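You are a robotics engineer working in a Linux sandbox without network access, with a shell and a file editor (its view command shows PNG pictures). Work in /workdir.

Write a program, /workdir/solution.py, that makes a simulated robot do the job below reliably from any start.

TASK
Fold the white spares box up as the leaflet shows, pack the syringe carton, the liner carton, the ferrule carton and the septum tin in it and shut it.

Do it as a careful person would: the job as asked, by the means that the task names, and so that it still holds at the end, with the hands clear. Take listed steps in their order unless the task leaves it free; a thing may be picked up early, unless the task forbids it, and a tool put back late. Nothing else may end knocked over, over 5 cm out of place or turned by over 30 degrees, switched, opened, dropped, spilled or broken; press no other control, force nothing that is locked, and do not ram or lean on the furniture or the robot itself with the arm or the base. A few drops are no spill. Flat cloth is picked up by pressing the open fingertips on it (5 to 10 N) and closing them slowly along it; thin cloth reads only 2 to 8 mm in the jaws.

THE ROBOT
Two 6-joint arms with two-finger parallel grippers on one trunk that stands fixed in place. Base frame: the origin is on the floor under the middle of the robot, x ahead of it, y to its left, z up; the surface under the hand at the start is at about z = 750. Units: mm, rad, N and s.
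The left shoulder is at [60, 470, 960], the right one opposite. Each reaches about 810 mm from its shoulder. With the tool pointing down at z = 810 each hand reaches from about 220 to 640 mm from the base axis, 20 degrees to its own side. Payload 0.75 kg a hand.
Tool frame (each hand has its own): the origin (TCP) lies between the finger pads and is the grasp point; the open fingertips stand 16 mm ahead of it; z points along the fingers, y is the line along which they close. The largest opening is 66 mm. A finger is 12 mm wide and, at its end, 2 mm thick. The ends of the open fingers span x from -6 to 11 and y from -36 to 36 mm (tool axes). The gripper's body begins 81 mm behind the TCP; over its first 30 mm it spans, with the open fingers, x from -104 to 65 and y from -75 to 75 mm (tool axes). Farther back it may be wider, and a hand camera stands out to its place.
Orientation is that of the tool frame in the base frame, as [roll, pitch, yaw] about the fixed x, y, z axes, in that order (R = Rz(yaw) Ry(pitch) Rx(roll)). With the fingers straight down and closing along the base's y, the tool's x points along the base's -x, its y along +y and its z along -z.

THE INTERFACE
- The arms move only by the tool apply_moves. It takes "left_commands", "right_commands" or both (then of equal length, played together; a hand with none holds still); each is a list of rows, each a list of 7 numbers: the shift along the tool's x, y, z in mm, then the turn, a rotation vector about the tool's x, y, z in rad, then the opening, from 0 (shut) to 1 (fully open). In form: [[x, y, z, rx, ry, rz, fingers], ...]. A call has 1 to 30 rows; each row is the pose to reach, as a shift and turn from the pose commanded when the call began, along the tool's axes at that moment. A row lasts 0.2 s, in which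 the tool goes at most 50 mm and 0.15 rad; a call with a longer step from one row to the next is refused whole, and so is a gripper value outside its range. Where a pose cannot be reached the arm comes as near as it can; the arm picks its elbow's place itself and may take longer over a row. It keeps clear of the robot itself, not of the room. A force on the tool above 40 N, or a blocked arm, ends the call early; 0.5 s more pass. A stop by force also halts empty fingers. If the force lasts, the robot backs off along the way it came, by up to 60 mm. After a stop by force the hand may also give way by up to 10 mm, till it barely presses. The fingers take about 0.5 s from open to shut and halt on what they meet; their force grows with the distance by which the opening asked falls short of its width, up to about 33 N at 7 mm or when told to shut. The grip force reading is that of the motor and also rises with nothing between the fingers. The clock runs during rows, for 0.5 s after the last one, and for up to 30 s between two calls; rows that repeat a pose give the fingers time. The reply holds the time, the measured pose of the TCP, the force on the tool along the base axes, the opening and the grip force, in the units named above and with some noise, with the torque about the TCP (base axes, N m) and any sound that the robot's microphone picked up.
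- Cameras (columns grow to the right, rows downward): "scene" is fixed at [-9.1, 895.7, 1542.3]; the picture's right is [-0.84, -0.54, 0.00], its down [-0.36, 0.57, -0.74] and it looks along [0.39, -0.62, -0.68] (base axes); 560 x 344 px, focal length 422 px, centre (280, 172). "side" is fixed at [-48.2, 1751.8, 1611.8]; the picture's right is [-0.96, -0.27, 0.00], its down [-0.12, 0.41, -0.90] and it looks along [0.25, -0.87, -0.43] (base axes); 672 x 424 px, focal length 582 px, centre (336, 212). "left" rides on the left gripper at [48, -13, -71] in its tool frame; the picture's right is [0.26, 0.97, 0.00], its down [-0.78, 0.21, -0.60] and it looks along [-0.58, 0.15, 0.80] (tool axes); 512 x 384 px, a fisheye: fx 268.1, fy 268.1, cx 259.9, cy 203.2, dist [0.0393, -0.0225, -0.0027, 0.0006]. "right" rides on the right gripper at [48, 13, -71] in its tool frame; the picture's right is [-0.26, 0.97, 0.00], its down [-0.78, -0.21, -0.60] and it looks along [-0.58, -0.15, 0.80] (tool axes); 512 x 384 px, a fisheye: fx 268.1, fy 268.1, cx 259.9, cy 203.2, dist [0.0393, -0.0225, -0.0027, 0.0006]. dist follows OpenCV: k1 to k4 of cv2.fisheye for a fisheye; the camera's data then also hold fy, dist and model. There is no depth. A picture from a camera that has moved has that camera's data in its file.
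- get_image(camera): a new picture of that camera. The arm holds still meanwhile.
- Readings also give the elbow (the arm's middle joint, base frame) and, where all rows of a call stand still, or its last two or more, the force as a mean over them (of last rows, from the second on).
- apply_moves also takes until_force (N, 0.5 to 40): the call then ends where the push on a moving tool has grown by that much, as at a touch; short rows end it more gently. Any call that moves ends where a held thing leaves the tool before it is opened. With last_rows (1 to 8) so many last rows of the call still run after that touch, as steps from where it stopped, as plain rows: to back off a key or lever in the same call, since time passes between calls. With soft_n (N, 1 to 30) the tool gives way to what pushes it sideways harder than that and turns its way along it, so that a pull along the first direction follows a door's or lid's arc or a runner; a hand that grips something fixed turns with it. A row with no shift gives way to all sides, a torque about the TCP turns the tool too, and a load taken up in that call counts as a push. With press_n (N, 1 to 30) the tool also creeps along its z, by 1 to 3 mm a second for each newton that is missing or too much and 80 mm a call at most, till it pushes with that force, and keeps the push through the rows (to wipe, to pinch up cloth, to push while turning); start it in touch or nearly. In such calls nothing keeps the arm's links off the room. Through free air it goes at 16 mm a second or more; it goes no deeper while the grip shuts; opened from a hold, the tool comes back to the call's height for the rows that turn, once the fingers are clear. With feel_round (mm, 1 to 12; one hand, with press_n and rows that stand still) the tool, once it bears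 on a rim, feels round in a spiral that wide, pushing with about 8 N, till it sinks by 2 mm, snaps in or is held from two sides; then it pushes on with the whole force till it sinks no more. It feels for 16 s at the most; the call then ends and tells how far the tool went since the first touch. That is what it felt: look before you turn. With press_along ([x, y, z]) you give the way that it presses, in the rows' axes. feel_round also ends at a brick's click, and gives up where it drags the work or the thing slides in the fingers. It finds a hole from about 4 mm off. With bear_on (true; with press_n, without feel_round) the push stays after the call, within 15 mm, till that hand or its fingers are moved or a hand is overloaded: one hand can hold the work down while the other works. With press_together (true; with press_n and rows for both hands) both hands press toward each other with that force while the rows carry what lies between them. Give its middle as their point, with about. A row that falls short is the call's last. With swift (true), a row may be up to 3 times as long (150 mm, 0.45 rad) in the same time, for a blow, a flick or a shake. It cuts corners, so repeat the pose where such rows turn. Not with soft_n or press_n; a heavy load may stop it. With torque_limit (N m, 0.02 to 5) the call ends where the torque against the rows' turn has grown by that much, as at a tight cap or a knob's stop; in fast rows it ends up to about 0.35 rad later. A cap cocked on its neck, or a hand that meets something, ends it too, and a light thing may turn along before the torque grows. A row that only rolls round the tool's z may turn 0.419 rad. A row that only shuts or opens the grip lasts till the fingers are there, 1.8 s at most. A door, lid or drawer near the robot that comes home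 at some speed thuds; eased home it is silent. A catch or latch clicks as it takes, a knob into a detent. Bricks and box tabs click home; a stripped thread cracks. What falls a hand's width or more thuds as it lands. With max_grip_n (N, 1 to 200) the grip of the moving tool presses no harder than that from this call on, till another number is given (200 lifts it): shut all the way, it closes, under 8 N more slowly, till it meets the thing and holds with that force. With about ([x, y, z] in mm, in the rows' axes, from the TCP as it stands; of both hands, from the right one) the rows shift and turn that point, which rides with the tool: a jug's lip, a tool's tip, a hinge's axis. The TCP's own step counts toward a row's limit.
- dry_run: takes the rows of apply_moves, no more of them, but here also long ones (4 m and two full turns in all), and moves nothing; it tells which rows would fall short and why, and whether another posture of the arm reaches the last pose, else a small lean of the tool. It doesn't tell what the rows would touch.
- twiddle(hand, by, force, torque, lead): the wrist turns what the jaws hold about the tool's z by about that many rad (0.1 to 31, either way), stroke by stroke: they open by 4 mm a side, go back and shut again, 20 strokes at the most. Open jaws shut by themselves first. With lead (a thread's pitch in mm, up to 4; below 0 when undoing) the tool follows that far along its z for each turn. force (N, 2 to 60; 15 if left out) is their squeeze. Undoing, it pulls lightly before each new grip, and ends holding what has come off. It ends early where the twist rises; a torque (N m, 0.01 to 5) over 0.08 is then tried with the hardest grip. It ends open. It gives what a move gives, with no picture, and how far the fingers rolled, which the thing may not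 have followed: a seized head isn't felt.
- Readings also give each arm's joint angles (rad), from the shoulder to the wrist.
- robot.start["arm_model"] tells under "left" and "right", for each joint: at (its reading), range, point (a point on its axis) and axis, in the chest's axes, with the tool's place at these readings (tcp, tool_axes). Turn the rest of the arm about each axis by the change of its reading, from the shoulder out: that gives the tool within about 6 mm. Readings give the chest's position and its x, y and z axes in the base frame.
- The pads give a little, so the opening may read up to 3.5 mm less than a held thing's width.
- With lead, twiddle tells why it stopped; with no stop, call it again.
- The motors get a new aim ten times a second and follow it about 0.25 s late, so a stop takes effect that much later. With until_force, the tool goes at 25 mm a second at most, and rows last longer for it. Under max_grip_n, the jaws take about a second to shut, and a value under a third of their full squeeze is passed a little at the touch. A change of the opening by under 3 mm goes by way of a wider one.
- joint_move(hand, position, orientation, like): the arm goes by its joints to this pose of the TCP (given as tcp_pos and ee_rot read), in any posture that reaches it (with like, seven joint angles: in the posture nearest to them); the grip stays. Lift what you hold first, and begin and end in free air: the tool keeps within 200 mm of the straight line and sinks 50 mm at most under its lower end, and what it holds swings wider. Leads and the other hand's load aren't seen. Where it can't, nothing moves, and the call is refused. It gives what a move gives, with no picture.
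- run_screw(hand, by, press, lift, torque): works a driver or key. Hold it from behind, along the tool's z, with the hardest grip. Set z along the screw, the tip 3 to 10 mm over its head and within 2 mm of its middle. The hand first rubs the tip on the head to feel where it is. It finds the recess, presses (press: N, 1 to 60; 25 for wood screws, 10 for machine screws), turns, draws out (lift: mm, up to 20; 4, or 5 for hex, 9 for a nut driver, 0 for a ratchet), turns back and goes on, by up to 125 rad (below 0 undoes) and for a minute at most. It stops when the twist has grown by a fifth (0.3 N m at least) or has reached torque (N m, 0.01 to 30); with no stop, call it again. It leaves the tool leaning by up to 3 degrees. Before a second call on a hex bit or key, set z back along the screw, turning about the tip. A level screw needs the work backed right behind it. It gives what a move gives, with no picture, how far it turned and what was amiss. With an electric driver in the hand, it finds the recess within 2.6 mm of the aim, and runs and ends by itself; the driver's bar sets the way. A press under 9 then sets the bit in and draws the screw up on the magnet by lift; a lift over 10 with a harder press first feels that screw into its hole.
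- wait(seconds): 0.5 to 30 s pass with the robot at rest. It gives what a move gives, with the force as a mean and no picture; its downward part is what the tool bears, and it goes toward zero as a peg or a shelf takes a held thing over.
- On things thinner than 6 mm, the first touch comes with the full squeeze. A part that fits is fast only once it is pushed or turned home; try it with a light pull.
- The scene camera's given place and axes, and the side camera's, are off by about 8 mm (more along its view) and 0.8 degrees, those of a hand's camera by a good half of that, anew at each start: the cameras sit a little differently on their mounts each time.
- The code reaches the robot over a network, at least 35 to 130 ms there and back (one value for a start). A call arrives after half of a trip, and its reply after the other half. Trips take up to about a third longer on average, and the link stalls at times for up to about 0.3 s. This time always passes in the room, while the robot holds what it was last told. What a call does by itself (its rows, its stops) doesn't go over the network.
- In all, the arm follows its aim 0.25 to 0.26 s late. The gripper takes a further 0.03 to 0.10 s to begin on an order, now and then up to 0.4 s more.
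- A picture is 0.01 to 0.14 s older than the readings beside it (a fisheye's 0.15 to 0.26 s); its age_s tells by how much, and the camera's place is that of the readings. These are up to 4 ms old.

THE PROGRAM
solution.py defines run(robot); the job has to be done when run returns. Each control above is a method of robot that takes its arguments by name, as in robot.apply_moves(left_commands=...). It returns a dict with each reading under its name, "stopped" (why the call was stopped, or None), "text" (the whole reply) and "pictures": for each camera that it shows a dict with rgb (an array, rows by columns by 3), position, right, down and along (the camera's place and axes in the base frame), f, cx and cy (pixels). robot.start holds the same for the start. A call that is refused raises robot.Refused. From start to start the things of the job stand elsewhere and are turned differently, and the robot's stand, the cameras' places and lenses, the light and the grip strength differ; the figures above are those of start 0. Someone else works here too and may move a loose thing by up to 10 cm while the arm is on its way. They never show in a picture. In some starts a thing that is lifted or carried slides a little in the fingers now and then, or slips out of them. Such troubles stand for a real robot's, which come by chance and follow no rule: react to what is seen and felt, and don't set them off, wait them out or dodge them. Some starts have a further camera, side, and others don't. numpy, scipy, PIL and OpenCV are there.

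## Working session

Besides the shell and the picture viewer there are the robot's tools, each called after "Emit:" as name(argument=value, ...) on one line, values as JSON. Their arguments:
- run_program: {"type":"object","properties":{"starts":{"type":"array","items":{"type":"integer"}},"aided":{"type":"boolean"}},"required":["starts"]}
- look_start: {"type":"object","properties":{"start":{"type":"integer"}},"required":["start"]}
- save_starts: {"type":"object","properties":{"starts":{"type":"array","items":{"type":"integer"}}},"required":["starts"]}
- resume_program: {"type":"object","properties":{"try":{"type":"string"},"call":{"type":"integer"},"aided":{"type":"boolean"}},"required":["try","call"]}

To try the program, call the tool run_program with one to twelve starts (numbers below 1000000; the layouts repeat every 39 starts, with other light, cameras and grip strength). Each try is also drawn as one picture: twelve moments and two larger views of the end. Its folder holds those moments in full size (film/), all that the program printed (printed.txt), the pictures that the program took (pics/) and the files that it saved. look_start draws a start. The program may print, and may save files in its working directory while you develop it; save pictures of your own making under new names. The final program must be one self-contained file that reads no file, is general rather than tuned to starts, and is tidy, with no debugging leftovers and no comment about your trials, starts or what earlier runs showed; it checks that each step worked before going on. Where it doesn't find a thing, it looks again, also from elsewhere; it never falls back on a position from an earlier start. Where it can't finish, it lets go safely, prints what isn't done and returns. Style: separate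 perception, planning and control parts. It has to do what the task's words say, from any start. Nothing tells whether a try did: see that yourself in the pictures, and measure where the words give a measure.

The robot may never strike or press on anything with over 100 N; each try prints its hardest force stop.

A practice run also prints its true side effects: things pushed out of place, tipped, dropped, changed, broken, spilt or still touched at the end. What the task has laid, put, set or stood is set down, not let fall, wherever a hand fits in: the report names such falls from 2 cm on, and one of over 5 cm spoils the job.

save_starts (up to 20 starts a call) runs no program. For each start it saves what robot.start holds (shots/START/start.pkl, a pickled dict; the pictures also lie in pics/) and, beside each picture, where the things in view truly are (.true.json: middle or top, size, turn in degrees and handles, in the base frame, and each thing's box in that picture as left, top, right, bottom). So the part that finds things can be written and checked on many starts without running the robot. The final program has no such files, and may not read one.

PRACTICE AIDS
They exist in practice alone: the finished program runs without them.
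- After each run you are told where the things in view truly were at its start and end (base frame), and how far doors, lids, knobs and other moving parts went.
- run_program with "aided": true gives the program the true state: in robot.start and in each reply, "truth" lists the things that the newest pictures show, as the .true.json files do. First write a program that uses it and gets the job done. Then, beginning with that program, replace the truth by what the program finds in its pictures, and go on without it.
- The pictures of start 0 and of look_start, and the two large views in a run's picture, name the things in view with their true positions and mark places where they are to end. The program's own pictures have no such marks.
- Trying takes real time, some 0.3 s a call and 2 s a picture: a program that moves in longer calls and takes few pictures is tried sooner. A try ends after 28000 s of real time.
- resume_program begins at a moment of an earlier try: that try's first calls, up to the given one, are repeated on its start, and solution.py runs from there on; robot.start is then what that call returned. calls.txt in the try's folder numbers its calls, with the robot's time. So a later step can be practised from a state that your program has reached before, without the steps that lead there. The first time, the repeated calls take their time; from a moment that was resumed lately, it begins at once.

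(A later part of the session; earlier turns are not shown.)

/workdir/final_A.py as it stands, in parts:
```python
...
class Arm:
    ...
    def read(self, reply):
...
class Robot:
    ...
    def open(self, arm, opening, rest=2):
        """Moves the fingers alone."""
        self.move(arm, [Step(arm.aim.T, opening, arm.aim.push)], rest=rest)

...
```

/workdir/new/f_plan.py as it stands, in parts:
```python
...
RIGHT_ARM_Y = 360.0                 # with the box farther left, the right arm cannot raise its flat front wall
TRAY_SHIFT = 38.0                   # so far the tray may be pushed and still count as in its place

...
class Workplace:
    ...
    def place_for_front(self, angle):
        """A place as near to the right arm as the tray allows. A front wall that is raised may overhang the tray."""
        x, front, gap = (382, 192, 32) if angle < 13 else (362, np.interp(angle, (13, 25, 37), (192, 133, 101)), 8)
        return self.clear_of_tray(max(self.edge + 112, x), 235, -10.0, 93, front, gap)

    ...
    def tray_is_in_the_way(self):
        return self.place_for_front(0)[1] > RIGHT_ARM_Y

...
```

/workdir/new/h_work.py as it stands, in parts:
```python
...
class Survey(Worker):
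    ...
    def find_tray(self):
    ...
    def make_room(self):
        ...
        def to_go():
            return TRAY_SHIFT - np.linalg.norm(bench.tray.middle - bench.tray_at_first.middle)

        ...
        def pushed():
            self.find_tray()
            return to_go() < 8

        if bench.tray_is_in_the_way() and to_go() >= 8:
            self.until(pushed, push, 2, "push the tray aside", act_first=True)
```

Emit:
run_program(starts=[97,136,175], aided=true)

```text
start 97: the program ran to its end; ended at 64 s after 30 calls; force stops 0; side effects: none; picture: runs/100_start97/film.png
truly, at the start (base frame, mm): white spares box middle [396.0, 392.0, 751.0], turned 29.0 degrees; syringe carton middle [496.0, 98.0, 764.0], turned -15.0 degrees; white spares box inside top [395.0, 393.0, 753.0], turned 29.0 degrees; liner carton middle [463.0, 24.0, 763.0], turned -20.0 degrees; ferrule carton middle [408.0, -46.0, 763.0], turned -13.0 degrees; septum tin middle [491.0, -72.0, 764.0], turned -17.0 degrees; grey picking tray middle [470.0, 14.0, 756.0], turned -17.0 degrees; white spares box left side middle [293.0, 334.0, 751.0], turned to 0.0 degrees (shut 90.0, open 0.0); white spares box front wall middle [449.0, 298.0, 751.0], turned to -0.0 degrees (shut 90.0, open 0.0); white spares box left front ear middle [346.0, 240.0, 751.0], turned to -0.0 degrees (shut 90.0, open 0.0); white spares box back wall middle [343.0, 486.0, 751.0], turned to -0.0 degrees (shut 90.0, open 0.0); white spares box left back ear middle [240.0, 428.0, 751.0], turned to 0.0 degrees (shut 90.0, open 0.0); white spares box wall top middle [464.0, 272.0, 751.0], turned to -0.0 degrees (shut 90.0, open 0.0); white spares box inner wall middle [478.0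, 246.0, 751.0], turned to -0.0 degrees (shut 90.0, open 0.0); white spares box right side middle [499.0, 450.0, 751.0], turned to -0.0 degrees (shut 90.0, open 0.0); headspace cap middle [655.0, 36.0, 821.0], turned -90.0 degrees
truly, at the end (base frame, mm): white spares box middle [396.0, 392.0, 751.0], turned 29.0 degrees; syringe carton middle [487.0, 67.0, 764.0], turned -15.0 degrees; white spares box inside top [395.0, 393.0, 753.0], turned 29.0 degrees; liner carton middle [454.0, -6.0, 763.0], turned -20.0 degrees; ferrule carton middle [399.0, -77.0, 763.0], turned -13.0 degrees; septum tin middle [482.0, -103.0, 764.0], turned -17.0 degrees; microfibre cloth middle [362.0, -412.0, 753.0], its own corners [[264.0, -310.0, 753.0], [259.0, -504.0, 753.0], [454.0, -511.0, 753.0], [460.0, -316.0, 754.0]], 100% lying open; grey picking tray middle [461.0, -17.0, 756.0], turned -17.0 degrees; white spares box left front ear middle [346.0, 240.0, 751.0], turned to -0.0 degrees (shut 90.0, open 0.0); white spares box inner wall middle [478.0, 246.0, 751.0], turned to -0.0 degrees (shut 90.0, open 0.0); white spares box wall top middle [464.0, 272.0, 751.0], turned to -0.0 degrees (shut 90.0, open 0.0); headspace cap middle [655.0, 36.0, 821.0], turned -90.0 degrees; headspace cap middle [663.0, 88.0, 821.0], turned -90.0 degrees; headspace cap middle [655.0, 140.0, 821.0], turned -90.0 degrees; white spares box front wall middle [449.0, 298.0, 751.0], turned to -0.0 degrees (shut 90.0, open 0.0); headspace vial middle [655.0, 36.0, 787.0], turned -90.0 degrees
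truly, parts that move: white spares box left side turns from 90 (shut) to 0 (open) degrees: 0 at the start, 0 to 0 on the way, 0 at the end; white spares box front wall turns from 90 (shut) to 0 (open) degrees: -0 at the start, -0 to -0 on the way, -0 at the end; white spares box left front ear turns from 90 (shut) to 0 (open) degrees: -0 at the start, -0 to -0 on the way, -0 at the end; white spares box back wall turns from 90 (shut) to 0 (open) degrees: -0 at the start, -0 to -0 on the way, -0 at the end; white spares box left back ear turns from 90 (shut) to 0 (open) degrees: 0 at the start, 0 to 0 on the way, 0 at the end; white spares box wall top turns from 90 (shut) to 0 (open) degrees: -0 at the start, -0 to -0 on the way, -0 at the end; white spares box inner wall turns from 90 (shut) to 0 (open) degrees: -0 at the start, -0 to -0 on the way, -0 at the end; white spares box right side turns from 90 (shut) to 0 (open) degrees: -0 at the start, -0 to -0 on the way, -0 at the end

start 136: the program ran to its end; ended at 65 s after 30 calls; force stops 0; side effects: none; picture: runs/100_start136/film.png
truly, at the start (base frame, mm): white spares box middle [396.0, 392.0, 751.0], turned 29.0 degrees; syringe carton middle [496.0, 98.0, 764.0], turned -15.0 degrees; white spares box inside top [395.0, 393.0, 753.0], turned 29.0 degrees; liner carton middle [463.0, 24.0, 763.0], turned -20.0 degrees; ferrule carton middle [408.0, -46.0, 763.0], turned -13.0 degrees; septum tin middle [491.0, -72.0, 764.0], turned -17.0 degrees; grey picking tray middle [470.0, 14.0, 756.0], turned -17.0 degrees; white spares box left front ear middle [346.0, 240.0, 751.0], turned to -0.0 degrees (shut 90.0, open 0.0); headspace cap middle [655.0, 36.0, 821.0],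 turned -90.0 degrees; white spares box inner wall middle [478.0, 246.0, 751.0], turned to -0.0 degrees (shut 90.0, open 0.0); white spares box left side middle [293.0, 334.0, 751.0], turned to 0.0 degrees (shut 90.0, open 0.0); white spares box wall top middle [464.0, 272.0, 751.0], turned to -0.0 degrees (shut 90.0, open 0.0); headspace cap middle [663.0, 88.0, 821.0], turned -90.0 degrees; headspace vial middle [655.0, 36.0, 787.0], turned -90.0 degrees; white spares box left back ear middle [240.0, 428.0, 751.0], turned to 0.0 degrees (shut 90.0, open 0.0); headspace cap middle [655.0, 140.0, 821.0], turned -90.0 degrees
truly, at the end (base frame, mm): white spares box middle [396.0, 392.0, 751.0], turned 29.0 degrees; syringe carton middle [486.0, 66.0, 764.0], turned -15.0 degrees; white spares box inside top [395.0, 393.0, 753.0], turned 29.0 degrees; liner carton middle [453.0, -7.0, 763.0], turned -20.0 degrees; ferrule carton middle [397.0, -78.0, 763.0], turned -13.0 degrees; septum tin middle [480.0, -104.0, 764.0], turned -17.0 degrees; microfibre cloth middle [362.0, -412.0, 753.0], its own corners [[264.0, -310.0, 753.0], [259.0, -504.0, 753.0], [454.0, -511.0, 753.0], [460.0, -316.0, 754.0]], 100% lying open; grey picking tray middle [460.0, -18.0, 756.0], turned -17.0 degrees; white spares box left front ear middle [346.0, 240.0, 751.0], turned to -0.0 degrees (shut 90.0, open 0.0); white spares box inner wall middle [478.0, 246.0, 751.0], turned to -0.0 degrees (shut 90.0, open 0.0); white spares box wall top middle [464.0, 272.0, 751.0], turned to -0.0 degrees (shut 90.0, open 0.0); headspace cap middle [655.0, 36.0, 821.0], turned -90.0 degrees; headspace cap middle [663.0, 88.0, 821.0], turned -90.0 degrees; headspace cap middle [655.0, 140.0, 821.0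], turned -90.0 degrees; white spares box front wall middle [449.0, 298.0, 751.0], turned to -0.0 degrees (shut 90.0, open 0.0); headspace vial middle [655.0, 36.0, 787.0], turned -90.0 degrees
truly, parts that move: white spares box left front ear turns from 90 (shut) to 0 (open) degrees: -0 at the start, -0 to -0 on the way, -0 at the end; white spares box inner wall turns from 90 (shut) to 0 (open) degrees: -0 at the start, -0 to -0 on the way, -0 at the end; white spares box left side turns from 90 (shut) to 0 (open) degrees: 0 at the start, 0 to 0 on the way, 0 at the end; white spares box wall top turns from 90 (shut) to 0 (open) degrees: -0 at the start, -0 to -0 on the way, -0 at the end; white spares box left back ear turns from 90 (shut) to 0 (open) degrees: 0 at the start, 0 to 0 on the way, 0 at the end; white spares box front wall turns from 90 (shut) to 0 (open) degrees: -0 at the start, -0 to -0 on the way, -0 at the end; white spares box right front ear turns from 90 (shut) to 0 (open) degrees: -0 at the start, -0 to -0 on the way, -0 at the end; white spares box right side turns from 90 (shut) to 0 (open) degrees: -0 at the start, -0 to -0 on the way, -0 at the end

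start 175: the program ran to its end; ended at 64 s after 30 calls; force stops 0; side effects: none; picture: runs/100_start175/film.png
truly, at the start (base frame, mm): white spares box middle [396.0, 392.0, 751.0], turned 29.0 degrees; syringe carton middle [496.0, 98.0, 764.0], turned -15.0 degrees; white spares box inside top [395.0, 393.0, 753.0], turned 29.0 degrees; liner carton middle [463.0, 24.0, 763.0], turned -20.0 degrees; ferrule carton middle [408.0, -46.0, 763.0], turned -13.0 degrees; septum tin middle [491.0, -72.0, 764.0], turned -17.0 degrees; grey picking tray middle [470.0, 14.0, 756.0], turned -17.0 degrees; white spares box back wall middle [343.0, 486.0, 751.0], turned to -0.0 degrees (shut 90.0, open 0.0); white spares box right back ear middle [446.0, 544.0, 751.0], turned to 0.0 degrees (shut 90.0, open 0.0); white spares box right side middle [499.0, 450.0, 751.0], turned to -0.0 degrees (shut 90.0, open 0.0); white spares box left back ear middle [240.0, 428.0, 751.0], turned to 0.0 degrees (shut 90.0, open 0.0); white spares box left side middle [293.0, 334.0, 751.0], turned to 0.0 degrees (shut 90.0, open 0.0); white spares box lid middle [292.0, 576.0, 751.0], turned to -0.0 degrees (shut 90.0, open 0.0); white spares box front wall middle [449.0, 298.0, 751.0], turned to -0.0 degrees (shut 90.0, open 0.0); white spares box right lid wing middle [384.0, 632.0, 751.0], turned to 0.0 degrees (shut 90.0, open 0.0); white spares box right front ear middle [552.0, 356.0, 751.0], turned to -0.0 degrees (shut 90.0, open 0.0)
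truly, at the end (base frame, mm): white spares box middle [396.0, 392.0, 751.0], turned 29.0 degrees; syringe carton middle [485.0, 64.0, 764.0], turned -15.0 degrees; white spares box inside top [395.0, 393.0, 753.0], turned 29.0 degrees; liner carton middle [451.0, -10.0, 763.0], turned -20.0 degrees; ferrule carton middle [396.0, -80.0, 763.0], turned -13.0 degrees; septum tin middle [479.0, -106.0, 764.0], turned -17.0 degrees; microfibre cloth middle [362.0, -412.0, 753.0], its own corners [[264.0, -310.0, 753.0], [259.0, -504.0, 753.0], [454.0, -511.0, 753.0], [460.0, -316.0, 754.0]], 100% lying open; grey picking tray middle [459.0, -20.0, 756.0], turned -17.0 degrees; white spares box left front ear middle [346.0, 240.0, 751.0], turned to -0.0 degrees (shut 90.0, open 0.0); white spares box inner wall middle [478.0, 246.0, 751.0], turned to -0.0 degrees (shut 90.0, open 0.0); white spares box wall top middle [464.0, 272.0, 751.0], turned to -0.0 degrees (shut 90.0, open 0.0); headspace cap middle [655.0, 36.0, 821.0], turned -90.0 degrees; headspace cap middle [663.0, 88.0, 821.0], turned -90.0 degrees; headspace cap middle [655.0, 140.0, 821.0], turned -90.0 degrees; white spares box front wall middle [449.0, 298.0, 751.0], turned to -0.0 degrees (shut 90.0, open 0.0); headspace vial middle [655.0, 36.0, 787.0], turned -90.0 degrees
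truly, parts that move: white spares box back wall turns from 90 (shut) to 0 (open) degrees: -0 at the start, -0 to -0 on the way, -0 at the end; white spares box right back ear turns from 90 (shut) to 0 (open) degrees: 0 at the start, 0 to 0 on the way, 0 at the end; white spares box right side turns from 90 (shut) to 0 (open) degrees: -0 at the start, -0 to -0 on the way, -0 at the end; white spares box left back ear turns from 90 (shut) to 0 (open) degrees: 0 at the start, 0 to 0 on the way, 0 at the end; white spares box left side turns from 90 (shut) to 0 (open) degrees: 0 at the start, 0 to 0 on the way, 0 at the end; white spares box lid turns from 90 (shut) to 0 (open) degrees: -0 at the start, -0 to -0 on the way, -0 at the end; white spares box front wall turns from 90 (shut) to 0 (open) degrees: -0 at the start, -0 to -0 on the way, -0 at the end; white spares box right lid wing turns from 90 (shut) to 0 (open) degrees: 0 at the start, 0 to 0 on the way, 0 at the end
```

```bash
cd /workdir && grep -h "BENCH\|Trying\|Trouble\|TROUBLE\|DONE\|CRASH\|push<\|STATE cam" runs/100_*/more.txt | cut -c1-150
```

```text
STATE cameras call 4 5s cpu 1 real 7
BENCH edge 224 tray [464.  16.] 72.0 ([470.0, 14.0, 756.0], 163.0)
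24 50s push<until L(-8,-256.8,5.0 w66.0 g0 F4) | 396,392,0,y29 
25 53s push<until L(-44,-293.7,4.0 w66.0 g0 F3) | 396,392,0,y29 
26 55s push<until L(-38,-288.4,70.2 w66.0 g0 F-7) | 396,392,0,y29 
BENCH edge 224 tray [456. -20.] 72.0 ([460.0, -18.0, 756.0], 163.0)
DONE
STATE cameras call 4 4s cpu 1 real 6
BENCH edge 225 tray [468.  12.] 72.0 ([470.0, 14.0, 756.0], 163.0)
24 50s push<until L(-7,-263.2,6.9 w65.9 g0 F5) | 396,392,0,y29 
25 53s push<until L(-47,-297.5,4.7 w65.9 g0 F2) | 396,392,0,y29 
26 55s push<until L(-40,-291.4,69.6 w65.9 g0 F-7) | 396,392,0,y29 
BENCH edge 225 tray [456. -20.] 72.0 ([459.0, -20.0, 756.0], 163.0)
DONE
STATE cameras call 4 4s cpu 1 real 6
BENCH edge 225 tray [468.  16.] 72.0 ([470.0, 14.0, 756.0], 163.0)
24 50s push<until L(-7,-259.1,4.8 w65.8 g0 F4) | 396,392,0,y29 
25 53s push<until L(-42,-295.7,5.5 w65.8 g0 F3) | 396,392,0,y29 
26 55s push<until L(-38,-289.9,70.8 w65.8 g0 F-7) | 396,392,0,y29 
BENCH edge 225 tray [456. -16.] 72.0 ([461.0, -17.0, 756.0], 163.0)
DONE
```

```bash
cd /workdir && python3 - <<'E'
def sub(path,a,b):
    s=open(path).read(); assert s.count(a)==1,(path,a); open(path,'w').write(s.replace(a,b))
sub('new/f_plan.py','TRAY_SHIFT = 38.0','TRAY_SHIFT = 41.0')
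sub('new/f_plan.py','(192, 133, 101)','(192, 133, 99)')
sub('new/h_work.py','''            self.find_tray()
            return to_go() < 8

        if bench.tray_is_in_the_way() and to_go() >= 8:
''','''            self.find_tray()
            return to_go() < 10

        if bench.tray_is_in_the_way() and to_go() >= 10:
''')
E
cat new/[a-y]_*.py > solution.py && cp solution.py final_B.py && python3 -m py_compile solution.py && diff final_A.py solution.py | head -120; grep -n -i "truth\|pickle\|open(\|start [0-9]\|layout\|trial" solution.py | grep -v "robot.open\|def open"; for s in 955 1033 1011 1059 1108 1162 1197 1216 1265 1319 1340 1389; do echo -n "$s:$((s%39)) "; ls -d runs/*_start$s 2>/dev/null; done
```

```text
967a968,969
> RIGHT_ARM_Y = 360.0                 # with the box farther left, the right arm cannot raise its flat front wall
> TRAY_SHIFT = 41.0                   # so far the tray may be pushed and still count as in its place
1100c1102
<         self.edge, self.tray = DECK_X, None
---
>         self.edge, self.tray, self.tray_at_first = DECK_X, None, None
1164,1165c1166,1167
<         """A place as near to the right arm as the tray allows, with the front wall at an angle."""
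<         x, front, gap = (382, 192, 32) if angle < 13 else (362, 85 + 26 / np.tan(np.radians(angle)), 8)
---
>         """A place as near to the right arm as the tray allows. A front wall that is raised may overhang the tray."""
>         x, front, gap = (382, 192, 32) if angle < 13 else (362, np.interp(angle, (13, 25, 37), (192, 133, 99)), 8)
1173a1176,1186
>     def tray_is_in_the_way(self):
>         return self.place_for_front(0)[1] > RIGHT_ARM_Y
> 
>     def pushing_tray(self, mm, flip):
>         """The open fingers, abreast, push the tray by its rim: away from the box, and never toward the things at the back."""
>         sides = [(rot(Z, self.tray.yaw + 90 * k) @ X, self.tray.size[k % 2] / 2) for k in range(4)]
>         outward, half = max((side for side in sides if side[0][0] > -0.2), key=lambda side: side[0][1])
>         touch = vec(*self.tray.middle, TABLE_Z) + (half + 7) * outward
>         return [Step(tool_pose(touch + gap * outward + z * Z, -Z, np.cross(Z, outward), flip=flip), FULL_OPENING)
>                 for gap, z in ((15, 60), (15, 5), (-mm, 5), (10 - mm, 6), (10 - mm, 70))]
> 
1701c1714,1718
<     """Finds the blank, the bench's edge and the tray, and learns how the left hand truly lies."""
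---
>     """Finds the blank, the bench's edge and the tray, learns how the left hand truly lies, and makes room for the work."""
> 
>     OVER_BENCH = {"left": [((370, 300, 1000), (-0.3, 0, -1), Y), ((350, 280, 920), (-0.3, 0, -1), Y)],
>                   "right": [((330, -380, 960), -Z, Y), ((290, -150, 900), (-0.2, 0, -1), Y),
>                             ((300, -60, 900), (0, 0.2, -1), (-1, 0.5, 0)), ((300, -200, 880), -Z, (1, 0.5, 0))]}
1703a1721,1725
>         """The dark fingers only show against something bright; where they do not, the hand looks from elsewhere."""
>         def jump(arm, T):
>             with suppress(Trouble):
>                 self.robot.jump(arm, T)
> 
1705,1707c1727,1732
<             view = View(self.robot.robot.start["pictures"][arm.side])
<             for shift in ((30, 0, -20), (60, 30, -50), (0, -40, -50), None):
<                 if self.tracker.see_fingers(view, arm.side, arm.width) or shift is None:
---
>             if self.tracker.see_fingers(View(self.robot.robot.start["pictures"][arm.side]), arm.side, arm.width):
>                 continue
>             jump(self.left, self.PARKED["left"])
>             for stand in self.OVER_BENCH[arm.side]:
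>                 jump(arm, tool_pose(*stand))
>                 if self.tracker.see_fingers(self.robot.picture(arm), arm.side, arm.width):
1709,1710c1734
<                 self.robot.jump(arm, pose(None, shift) @ arm.pose)
<                 view = self.robot.picture(arm)
---
>             jump(arm, self.PARKED[arm.side])
1747,1748c1771,1773
<             self.bench.tray = find_tray(shots)
<             if self.bench.tray:
---
>             tray = find_tray(shots)
>             if tray:
>                 self.bench.tray, self.bench.tray_at_first = tray, self.bench.tray_at_first or tray
1751a1777,1798
>     def make_room(self):
>         """A tray that would keep the box out of the right arm's reach is pushed a little aside."""
>         bench = self.bench
> 
>         def to_go():
>             return TRAY_SHIFT - np.linalg.norm(bench.tray.middle - bench.tray_at_first.middle)
> 
>         def push():
>             paths = [bench.pushing_tray(to_go(), flip) for flip in (1, -1)]
>             steps = paths[bench.choose(self.left, [(path, 0) for path in paths], list)]
>             self.robot.go(self.left, steps[0])
>             self.robot.travel(self.left, steps[1:2], speed=60)
>             self.robot.move(self.left, steps[2:3], speed=25, rest=1)
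>             self.robot.move(self.left, steps[3:], speed=60)
> 
>         def pushed():
>             self.find_tray()
>             return to_go() < 10
> 
>         if bench.tray_is_in_the_way() and to_go() >= 10:
>             self.until(pushed, push, 2, "push the tray aside", act_first=True)
> 
2464a2512
>             ("making room for the box", survey.make_room),
955:19 1033:19 1011:36 1059:6 1108:16 1162:31 1197:27 1216:7 1265:17 1319:32 1340:14 1389:24 
```

Emit:
run_program(starts=[955,1011,1033,1059,1108,1162,1197,1216,1265,1319,1340,1389])

```text
start 955: the program ran to its end; ended at 1034 s after 524 calls; force stops 0; side effects: none; picture: runs/101_start955/film.png
truly, at the start (base frame, mm): white spares box middle [396.0, 392.0, 751.0], turned 29.0 degrees; syringe carton middle [496.0, 98.0, 764.0], turned -15.0 degrees; white spares box inside top [395.0, 394.0, 753.0], turned 29.0 degrees; liner carton middle [463.0, 25.0, 763.0], turned -20.0 degrees; ferrule carton middle [408.0, -46.0, 763.0], turned -13.0 degrees; septum tin middle [491.0, -72.0, 764.0], turned -17.0 degrees; grey picking tray middle [470.0, 14.0, 756.0], turned -17.0 degrees; white spares box front wall middle [449.0, 298.0, 751.0], turned to -0.0 degrees (shut 90.0, open 0.0); white spares box wall top middle [464.0, 272.0, 751.0], turned to -0.0 degrees (shut 90.0, open 0.0); white spares box left side middle [293.0, 334.0, 751.0], turned to 0.0 degrees (shut 90.0, open 0.0); white spares box inner wall middle [478.0, 246.0, 751.0], turned to -0.0 degrees (shut 90.0, open 0.0); white spares box left front ear middle [346.0, 240.0, 751.0], turned to -0.0 degrees (shut 90.0, open 0.0); white spares box right side middle [499.0, 450.0, 751.0], turned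 to -0.0 degrees (shut 90.0, open 0.0); white spares box right front ear middle [552.0, 356.0, 751.0], turned to -0.0 degrees (shut 90.0, open 0.0); white spares box back wall middle [343.0, 486.0, 751.0], turned to -0.0 degrees (shut 90.0, open 0.0); white spares box left back ear middle [240.0, 428.0, 751.0], turned to 0.0 degrees (shut 90.0, open 0.0)
truly, at the end (base frame, mm): white spares box middle [386.0, 231.0, 751.0], turned -4.0 degrees; syringe carton middle [486.0, 63.0, 764.0], turned -15.0 degrees; white spares box inside top [386.0, 233.0, 753.0], turned -4.0 degrees; liner carton middle [453.0, -10.0, 763.0], turned -20.0 degrees; ferrule carton middle [398.0, -81.0, 763.0], turned -13.0 degrees; septum tin middle [481.0, -107.0, 764.0], turned -17.0 degrees; white spares box lid flap middle [401.0, 451.0, 920.0], turned to 54.1 degrees (shut 90.0, open 0.0); white spares box right lid wing middle [484.0, 386.0, 856.0], turned to 90.6 degrees (shut 90.0, open 0.0); white spares box lid middle [398.0, 406.0, 841.0], turned to 12.8 degrees (shut 90.0, open 0.0); white spares box left lid wing middle [311.0, 399.0, 856.0], turned to 91.3 degrees (shut 90.0, open 0.0); microfibre cloth middle [363.0, -412.0, 753.0], its own corners [[264.0, -310.0, 753.0], [259.0, -504.0, 753.0], [455.0, -511.0, 753.0], [460.0, -316.0, 754.0]], 100% lying open; white spares box right back ear middle [454.0, 303.0, 778.0], turned to 94.3 degrees (shut 90.0, open 0.0); white spares box back wall middle [393.0, 334.0, 767.0], turned to 36.1 degrees (shut 90.0, open 0.0); white spares box left back ear middle [329.0, 311.0, 779.0], turned to 94.5 degrees (shut 90.0, open 0.0); white spares box right side middle [477.0, 225.0, 778.0], turned to 89.5 degrees (shut 90.0, open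 0.0); white spares box wall top middle [380.0, 153.0, 805.0], turned to 82.9 degrees (shut 90.0, open 0.0)
truly, parts that move: white spares box front wall turns from 90 (shut) to 0 (open) degrees: -0 at the start, -0.1 to 93.1 on the way, 89.5 at the end; white spares box wall top turns from 90 (shut) to 0 (open) degrees: -0 at the start, -0 to 83.1 on the way, 82.9 at the end; white spares box left side turns from 90 (shut) to 0 (open) degrees: 0 at the start, 0 to 142.5 on the way, 88.9 at the end; white spares box inner wall turns from 90 (shut) to 0 (open) degrees: -0 at the start, -0.1 to 120.3 on the way, 96.2 at the end; white spares box left front ear turns from 90 (shut) to 0 (open) degrees: -0 at the start, -13 to 156.9 on the way, 89.6 at the end; white spares box right side turns from 90 (shut) to 0 (open) degrees: -0 at the start, -0 to 139.6 on the way, 89.5 at the end; white spares box right front ear turns from 90 (shut) to 0 (open) degrees: -0 at the start, -6.9 to 160.8 on the way, 89.6 at the end; white spares box back wall turns from 90 (shut) to 0 (open) degrees: -0 at the start, -1.6 to 36.1 on the way, 36.1 at the end
Trying again to find the things to pack: the right arm cannot reach [429. -20. 946.]
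Trying again to find the things to pack: the right arm cannot reach [429. -20. 946.]
Trouble in packing the four things: could not find the things to pack
Trying again to find the things to pack: the right arm cannot reach [429. -20. 946.]
Trying again to find the things to pack: the right arm cannot reach [429. -20. 946.]
Trouble in packing the four things: could not find the things to pack
Not done: packing the four things, shutting the lid

start 1011: the program ran to its end; ended at 917 s after 448 calls; force stops 0; side effects: none; picture: runs/101_start1011/film.png
truly, at the start (base frame, mm): white spares box middle [470.0, 337.0, 751.0], turned 15.0 degrees; syringe carton middle [540.0, -122.0, 764.0], turned -136.0 degrees; white spares box inside top [470.0, 339.0, 753.0], turned 15.0 degrees; liner carton middle [493.0, -56.0, 763.0], turned -141.0 degrees; ferrule carton middle [461.0, 28.0, 763.0], turned -134.0 degrees; septum tin middle [396.0, -30.0, 764.0], turned -138.0 degrees; white spares box left side middle [356.0, 307.0, 751.0], turned to 0.0 degrees (shut 90.0, open 0.0); white spares box left back ear middle [328.0, 411.0, 751.0], turned to 0.0 degrees (shut 90.0, open 0.0); white spares box back wall middle [442.0, 442.0, 751.0], turned to -0.0 degrees (shut 90.0, open 0.0); white spares box left front ear middle [384.0, 203.0, 751.0], turned to -0.0 degrees (shut 90.0, open 0.0); white spares box front wall middle [498.0, 232.0, 751.0], turned to -0.0 degrees (shut 90.0, open 0.0); white spares box left lid wing middle [311.0, 517.0, 751.0], turned to 0.0 degrees (shut 90.0, open 0.0); white spares box lid middle [416.0, 541.0, 751.0], turned to 0.0 degrees (shut 90.0, open 0.0); white spares box right side middle [584.0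, 368.0, 751.0], turned to 0.0 degrees (shut 90.0, open 0.0); white spares box wall top middle [506.0, 204.0, 751.0], turned to -0.0 degrees (shut 90.0, open 0.0); white spares box right back ear middle [556.0, 471.0, 751.0], turned to 0.0 degrees (shut 90.0, open 0.0)
truly, at the end (base frame, mm): white spares box middle [406.0, 222.0, 751.0], turned -4.0 degrees; syringe carton middle [540.0, -123.0, 764.0], turned -136.0 degrees; white spares box inside top [406.0, 224.0, 753.0], turned -4.0 degrees; liner carton middle [494.0, -57.0, 763.0], turned -141.0 degrees; ferrule carton middle [459.0, 23.0, 763.0], turned -131.0 degrees; septum tin middle [397.0, -31.0, 764.0], turned -138.0 degrees; white spares box lid flap middle [422.0, 441.0, 919.0], turned to 53.0 degrees (shut 90.0, open 0.0); white spares box left lid wing middle [332.0, 390.0, 854.0], turned to 92.9 degrees (shut 90.0, open 0.0); white spares box lid middle [419.0, 397.0, 839.0], turned to 18.3 degrees (shut 90.0, open 0.0); white spares box right lid wing middle [505.0, 377.0, 854.0], turned to 89.7 degrees (shut 90.0, open 0.0); white spares box left back ear middle [349.0, 302.0, 778.0], turned to 94.8 degrees (shut 90.0, open 0.0); microfibre cloth middle [413.0, -462.0, 753.0], its own corners [[314.0, -360.0, 753.0], [309.0, -554.0, 753.0], [505.0, -561.0, 753.0], [510.0, -366.0, 754.0]], 100% lying open; white spares box back wall middle [413.0, 326.0, 766.0], turned to 32.0 degrees (shut 90.0, open 0.0); white spares box right back ear middle [474.0, 293.0, 778.0], turned to 93.8 degrees (shut 90.0, open 0.0); white spares box left side middle [314.0, 229.0, 778.0], turned to 89.5 degrees (shut 90.0, open 0.0); white spares box wall top middle [400.0, 144.0, 805.0], turned to 81.5 degrees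 (shut 90.0, open 0.0)
truly, parts that move: white spares box left side turns from 90 (shut) to 0 (open) degrees: 0 at the start, 0 to 143.8 on the way, 89.5 at the end; white spares box left back ear turns from 90 (shut) to 0 (open) degrees: 0 at the start, -16.6 to 159.6 on the way, 94.8 at the end; white spares box back wall turns from 90 (shut) to 0 (open) degrees: -0 at the start, -1.4 to 32 on the way, 32 at the end; white spares box left front ear turns from 90 (shut) to 0 (open) degrees: -0 at the start, -16.3 to 158.8 on the way, 89.6 at the end; white spares box front wall turns from 90 (shut) to 0 (open) degrees: -0 at the start, -0 to 93 on the way, 89.5 at the end; white spares box left lid wing turns from 90 (shut) to 0 (open) degrees: 0 at the start, -0.1 to 156.8 on the way, 92.9 at the end; white spares box lid turns from 90 (shut) to 0 (open) degrees: 0 at the start, -0.4 to 41.4 on the way, 18.3 at the end; white spares box right side turns from 90 (shut) to 0 (open) degrees: 0 at the start, 0 to 143.4 on the way, 89.3 at the end
Trying again to find the things to pack: the right arm cannot reach [465. -48. 946.]
Trying again to find the things to pack: the right arm cannot reach [465. -48. 946.]
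Trouble in packing the four things: could not find the things to pack
Trying again to find the things to pack: the right arm cannot reach [465. -48. 946.]
Trying again to find the things to pack: the right arm cannot reach [465. -48. 946.]
Trouble in packing the four things: could not find the things to pack
Not done: packing the four things, shutting the lid

start 1033: the program ran to its end; ended at 1331 s after 616 calls; force stops 1, the hardest at 49 N; side effects: none; picture: runs/101_start1033/film.png
truly, at the start (base frame, mm): white spares box middle [396.0, 392.0, 751.0], turned 29.0 degrees; syringe carton middle [496.0, 98.0, 764.0], turned -15.0 degrees; white spares box inside top [395.0, 393.0, 753.0], turned 29.0 degrees; liner carton middle [463.0, 24.0, 763.0], turned -20.0 degrees; ferrule carton middle [408.0, -46.0, 763.0], turned -13.0 degrees; septum tin middle [491.0, -72.0, 764.0], turned -17.0 degrees; grey picking tray middle [470.0, 14.0, 756.0], turned -17.0 degrees; white spares box back wall middle [343.0, 486.0, 751.0], turned to -0.0 degrees (shut 90.0, open 0.0); white spares box right side middle [499.0, 450.0, 751.0], turned to -0.0 degrees (shut 90.0, open 0.0); white spares box left front ear middle [346.0, 240.0, 751.0], turned to -0.0 degrees (shut 90.0, open 0.0); white spares box right back ear middle [446.0, 544.0, 751.0], turned to 0.0 degrees (shut 90.0, open 0.0); white spares box left side middle [293.0, 334.0, 751.0], turned to 0.0 degrees (shut 90.0, open 0.0); white spares box left back ear middle [240.0, 428.0, 751.0], turned to 0.0 degrees (shut 90.0, open 0.0); white spares box front wall middle [449.0, 298.0, 751.0], turned to -0.0 degrees (shut 90.0, open 0.0); headspace cap middle [655.0, 36.0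, 821.0], turned -90.0 degrees; white spares box lid middle [292.0, 576.0, 751.0], turned to -0.0 degrees (shut 90.0, open 0.0)
truly, at the end (base frame, mm): white spares box middle [390.0, 225.0, 751.0], turned -3.0 degrees; syringe carton middle [382.0, 188.0, 763.0], turned 177.0 degrees; white spares box inside top [390.0, 227.0, 753.0], turned -3.0 degrees; liner carton middle [358.0, 239.0, 762.0], turned 177.0 degrees; ferrule carton middle [394.0, 280.0, 762.0], turned -2.0 degrees; septum tin middle [443.0, 237.0, 763.0], turned 172.0 degrees; white spares box left front ear middle [323.0, 150.0, 778.0], turned to 89.6 degrees (shut 90.0, open 0.0); white spares box wall top middle [385.0, 147.0, 805.0], turned to 82.1 degrees (shut 90.0, open 0.0); white spares box front wall middle [385.0, 143.0, 778.0], turned to 89.5 degrees (shut 90.0, open 0.0); white spares box lid flap middle [386.0, 155.0, 783.0], turned to 87.4 degrees (shut 90.0, open 0.0); white spares box inner wall middle [386.0, 150.0, 779.0], turned to 97.0 degrees (shut 90.0, open 0.0); white spares box left lid wing middle [303.0, 234.0, 784.0], turned to 90.0 degrees (shut 90.0, open 0.0); white spares box left side middle [298.0, 230.0, 778.0], turned to 89.5 degrees (shut 90.0, open 0.0); white spares box lid middle [390.0, 232.0, 805.0], turned to 92.3 degrees (shut 90.0, open 0.0); white spares box right front ear middle [448.0, 143.0, 778.0], turned to 89.6 degrees (shut 90.0, open 0.0); microfibre cloth middle [362.0, -412.0, 753.0], its own corners [[264.0, -310.0, 753.0], [259.0, -504.0, 753.0], [454.0, -511.0, 753.0], [460.0, -316.0, 754.0]], 100% lying open
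truly, parts that move: white spares box back wall turns from 90 (shut) to 0 (open) degrees: -0 at the start, -1.4 to 90.6 on the way, 87.6 at the end; white spares box right side turns from 90 (shut) to 0 (open) degrees: -0 at the start, -0 to 140.4 on the way, 89.3 at the end; white spares box left front ear turns from 90 (shut) to 0 (open) degrees: -0 at the start, -15.4 to 160.1 on the way, 89.6 at the end; white spares box right back ear turns from 90 (shut) to 0 (open) degrees: 0 at the start, -8.9 to 159.4 on the way, 89.6 at the end; white spares box left side turns from 90 (shut) to 0 (open) degrees: 0 at the start, 0 to 143.5 on the way, 89.5 at the end; white spares box left back ear turns from 90 (shut) to 0 (open) degrees: 0 at the start, -15.9 to 160.1 on the way, 89.5 at the end; white spares box front wall turns from 90 (shut) to 0 (open) degrees: -0 at the start, -0 to 93.7 on the way, 89.5 at the end; white spares box lid turns from 90 (shut) to 0 (open) degrees: -0 at the start, -0.5 to 92.3 on the way, 92.3 at the end
Trying again to fold a side up: no hold on side_l
Trying again to lock the front wall: stopped in row 3 (left hand): the force on the tool passed its limit at 49 N (the readings are from after the stop); the commanded pose is now the measured one
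The box is folded, packed and shut.

start 1059: the program ran to its end; ended at 1195 s after 555 calls; force stops 1, the hardest at 40 N; side effects: none; picture: runs/101_start1059/film.png
truly, at the start (base frame, mm): white spares box middle [367.0, 315.0, 751.0], turned 31.0 degrees; syringe carton middle [318.0, 12.0, 764.0], turned 52.0 degrees; white spares box inside top [367.0, 316.0, 753.0], turned 31.0 degrees; liner carton middle [373.0, -47.0, 763.0], turned 47.0 degrees; ferrule carton middle [417.0, -125.0, 763.0], turned 54.0 degrees; septum tin middle [473.0, -58.0, 764.0], turned 50.0 degrees; grey picking tray middle [385.0, -44.0, 756.0], turned 50.0 degrees; white spares box front wall middle [424.0, 222.0, 751.0], turned to -0.0 degrees (shut 90.0, open 0.0); white spares box right side middle [468.0, 376.0, 751.0], turned to -0.0 degrees (shut 90.0, open 0.0); white spares box wall top middle [440.0, 197.0, 751.0], turned to -0.0 degrees (shut 90.0, open 0.0); white spares box right front ear middle [524.0, 284.0, 751.0], turned to -0.0 degrees (shut 90.0, open 0.0); white spares box inner wall middle [455.0, 172.0, 751.0], turned to -0.0 degrees (shut 90.0, open 0.0); vial cap middle [604.0, 250.0, 782.0], turned -90.0 degrees; headspace cap middle [605.0, -14.0, 821.0], turned -90.0 degrees; vial cap middle [604.0, 207.0, 782.0], turned -90.0 degrees; white spares box back wall middle [311.0, 407.0, 751.0], turned to -0.0 degrees (shut 90.0, open 0.0)
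truly, at the end (base frame, mm): white spares box middle [397.0, 220.0, 751.0], turned -3.0 degrees; syringe carton middle [389.0, 174.0, 763.0], turned -7.0 degrees; white spares box inside top [397.0, 222.0, 753.0], turned -3.0 degrees; liner carton middle [367.0, 233.0, 762.0], turned 177.0 degrees; ferrule carton middle [397.0, 278.0, 762.0], turned -2.0 degrees; septum tin middle [441.0, 234.0, 763.0], turned 90.0 degrees; white spares box left front ear middle [332.0, 145.0, 777.0], turned to 89.6 degrees (shut 90.0, open 0.0); white spares box wall top middle [393.0, 141.0, 805.0], turned to 81.6 degrees (shut 90.0, open 0.0); white spares box front wall middle [393.0, 138.0, 778.0], turned to 89.5 degrees (shut 90.0, open 0.0); white spares box inner wall middle [394.0, 145.0, 779.0], turned to 97.5 degrees (shut 90.0, open 0.0); white spares box lid flap middle [394.0, 150.0, 777.0], turned to 85.6 degrees (shut 90.0, open 0.0); white spares box left side middle [307.0, 225.0, 778.0], turned to 91.4 degrees (shut 90.0, open 0.0); white spares box left lid wing middle [311.0, 229.0, 781.0], turned to 91.2 degrees (shut 90.0, open 0.0); white spares box lid middle [398.0, 227.0, 802.0], turned to 94.2 degrees (shut 90.0, open 0.0); white spares box right front ear middle [456.0, 138.0, 778.0], turned to 89.6 degrees (shut 90.0, open 0.0); grey picking tray middle [385.0, -45.0, 756.0], turned 50.0 degrees
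truly, parts that move: white spares box front wall turns from 90 (shut) to 0 (open) degrees: -0 at the start, -0 to 92.8 on the way, 89.5 at the end; white spares box right side turns from 90 (shut) to 0 (open) degrees: -0 at the start, -0 to 143.2 on the way, 89.6 at the end; white spares box wall top turns from 90 (shut) to 0 (open) degrees: -0 at the start, -0.1 to 84.7 on the way, 81.6 at the end; white spares box right front ear turns from 90 (shut) to 0 (open) degrees: -0 at the start, -14.7 to 159.9 on the way, 89.6 at the end; white spares box inner wall turns from 90 (shut) to 0 (open) degrees: -0 at the start, -0 to 109.2 on the way, 97.5 at the end; white spares box back wall turns from 90 (shut) to 0 (open) degrees: -0 at the start, -1.6 to 90.6 on the way, 87.7 at the end; white spares box left side turns from 90 (shut) to 0 (open) degrees: 0 at the start, 0 to 143.3 on the way, 91.4 at the end; white spares box left front ear turns from 90 (shut) to 0 (open) degrees: -0 at the start, -14.8 to 158.5 on the way, 89.6 at the end
Trying again to fold a side up: stopped in row 2 (left hand): the force on the tool passed its limit at 40 N (the readings are from after the stop); the commanded pose is now the measured one
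The box is folded, packed and shut.

start 1108: the program ran to its end; ended at 1183 s after 603 calls; force stops 10, the hardest at 51 N; side effects: none; picture: runs/101_start1108/film.png
truly, at the start (base frame, mm): white spares box middle [375.0, 392.0, 751.0], turned 15.0 degrees; syringe carton middle [433.0, -16.0, 764.0], turned -99.0 degrees; white spares box inside top [374.0, 394.0, 753.0], turned 15.0 degrees; liner carton middle [357.0, 9.0, 763.0], turned -104.0 degrees; ferrule carton middle [280.0, 56.0, 763.0], turned -97.0 degrees; septum tin middle [264.0, -29.0, 764.0], turned -101.0 degrees; grey picking tray middle [347.0, 1.0, 756.0], turned -101.0 degrees; white spares box front wall middle [402.0, 288.0, 751.0], turned to -0.0 degrees (shut 90.0, open 0.0); white spares box wall top middle [410.0, 259.0, 751.0], turned to -0.0 degrees (shut 90.0, open 0.0); white spares box inner wall middle [417.0, 230.0, 751.0], turned to -0.0 degrees (shut 90.0, open 0.0); white spares box left front ear middle [288.0, 259.0, 751.0], turned to -0.0 degrees (shut 90.0, open 0.0); white spares box left side middle [260.0, 363.0, 751.0], turned to 0.0 degrees (shut 90.0, open 0.0); white spares box right front ear middle [516.0, 318.0, 751.0], turned to -0.0 degrees (shut 90.0, open 0.0); white spares box right side middle [489.0, 422.0, 751.0], turned to 0.0 degrees (shut 90.0, open 0.0); headspace cap middle [605.0, 36.0, 821.0], turned -90.0 degrees; white spares box back wall middle [347.0, 497.0, 751.0], turned to -0.0 degrees (shut 90.0, open 0.0)
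truly, at the end (base frame, mm): white spares box middle [357.0, 210.0, 751.0], turned -19.0 degrees; syringe carton middle [433.0, -17.0, 764.0], turned -99.0 degrees; white spares box inside top [357.0, 212.0, 753.0], turned -19.0 degrees; liner carton middle [356.0, 8.0, 763.0], turned -104.0 degrees; ferrule carton middle [280.0, 55.0, 763.0], turned -97.0 degrees; septum tin middle [263.0, -30.0, 764.0], turned -101.0 degrees; white spares box wall top middle [320.0, 101.0, 796.0], turned to 37.5 degrees (shut 90.0, open 0.0); white spares box inner wall middle [327.0, 124.0, 809.0], turned to 69.7 degrees (shut 90.0, open 0.0); grey picking tray middle [347.0, -1.0, 756.0], turned -101.0 degrees; white spares box front wall middle [325.0, 117.0, 772.0], turned to 51.0 degrees (shut 90.0, open 0.0); white spares box left front ear middle [270.0, 160.0, 781.0], turned to 95.1 degrees (shut 90.0, open 0.0); white spares box right front ear middle [394.0, 115.0, 781.0], turned to 91.0 degrees (shut 90.0, open 0.0); white spares box right back ear middle [447.0, 269.0, 781.0], turned to 78.1 degrees (shut 90.0, open 0.0); white spares box left back ear middle [321.0, 307.0, 781.0], turned to 86.1 degrees (shut 90.0, open 0.0); white spares box back wall middle [392.0, 313.0, 751.0], turned to 0.0 degrees (shut 90.0, open 0.0); white spares box left side middle [267.0, 241.0, 778.0], turned to 83.3 degrees (shut 90.0, open 0.0)
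truly, parts that move: white spares box front wall turns from 90 (shut) to 0 (open) degrees: -0 at the start, -0.3 to 93.5 on the way, 51 at the end; white spares box wall top turns from 90 (shut) to 0 (open) degrees: -0 at the start, -0 to 72 on the way, 37.5 at the end; white spares box inner wall turns from 90 (shut) to 0 (open) degrees: -0 at the start, -0 to 122.2 on the way, 69.7 at the end; white spares box left front ear turns from 90 (shut) to 0 (open) degrees: -0 at the start, -13 to 161.3 on the way, 95.1 at the end; white spares box left side turns from 90 (shut) to 0 (open) degrees: 0 at the start, 0 to 142.4 on the way, 83.3 at the end; white spares box right front ear turns from 90 (shut) to 0 (open) degrees: -0 at the start, -11 to 158.5 on the way, 91 at the end; white spares box right side turns from 90 (shut) to 0 (open) degrees: 0 at the start, 0 to 141.5 on the way, 82.8 at the end; white spares box back wall turns from 90 (shut) to 0 (open) degrees: -0 at the start, -1.8 to 1.6 on the way, 0 at the end
Trying again to lock the front wall: left hand out of reach, approached as far as the arm can: row 6 (row 6: the arm would meet the other arm; short by 3.0 mm and 0.07 rad)
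Trying again to lock the front wall: stopped in row 4 (left hand): the force on the tool passed its limit at 40 N (the readings are from after the stop); the commanded pose is now the measured one
Trying again to lock the front wall: stopped in row 4 (left hand): the force on the tool passed its limit at 40 N (the readings are from after the stop); the commanded pose is now the measured one
Trying again to lock the front wall: stopped in row 4 (left hand): the force on the tool passed its limit at 40 N (the readings are from after the stop); the commanded pose is now the measured one
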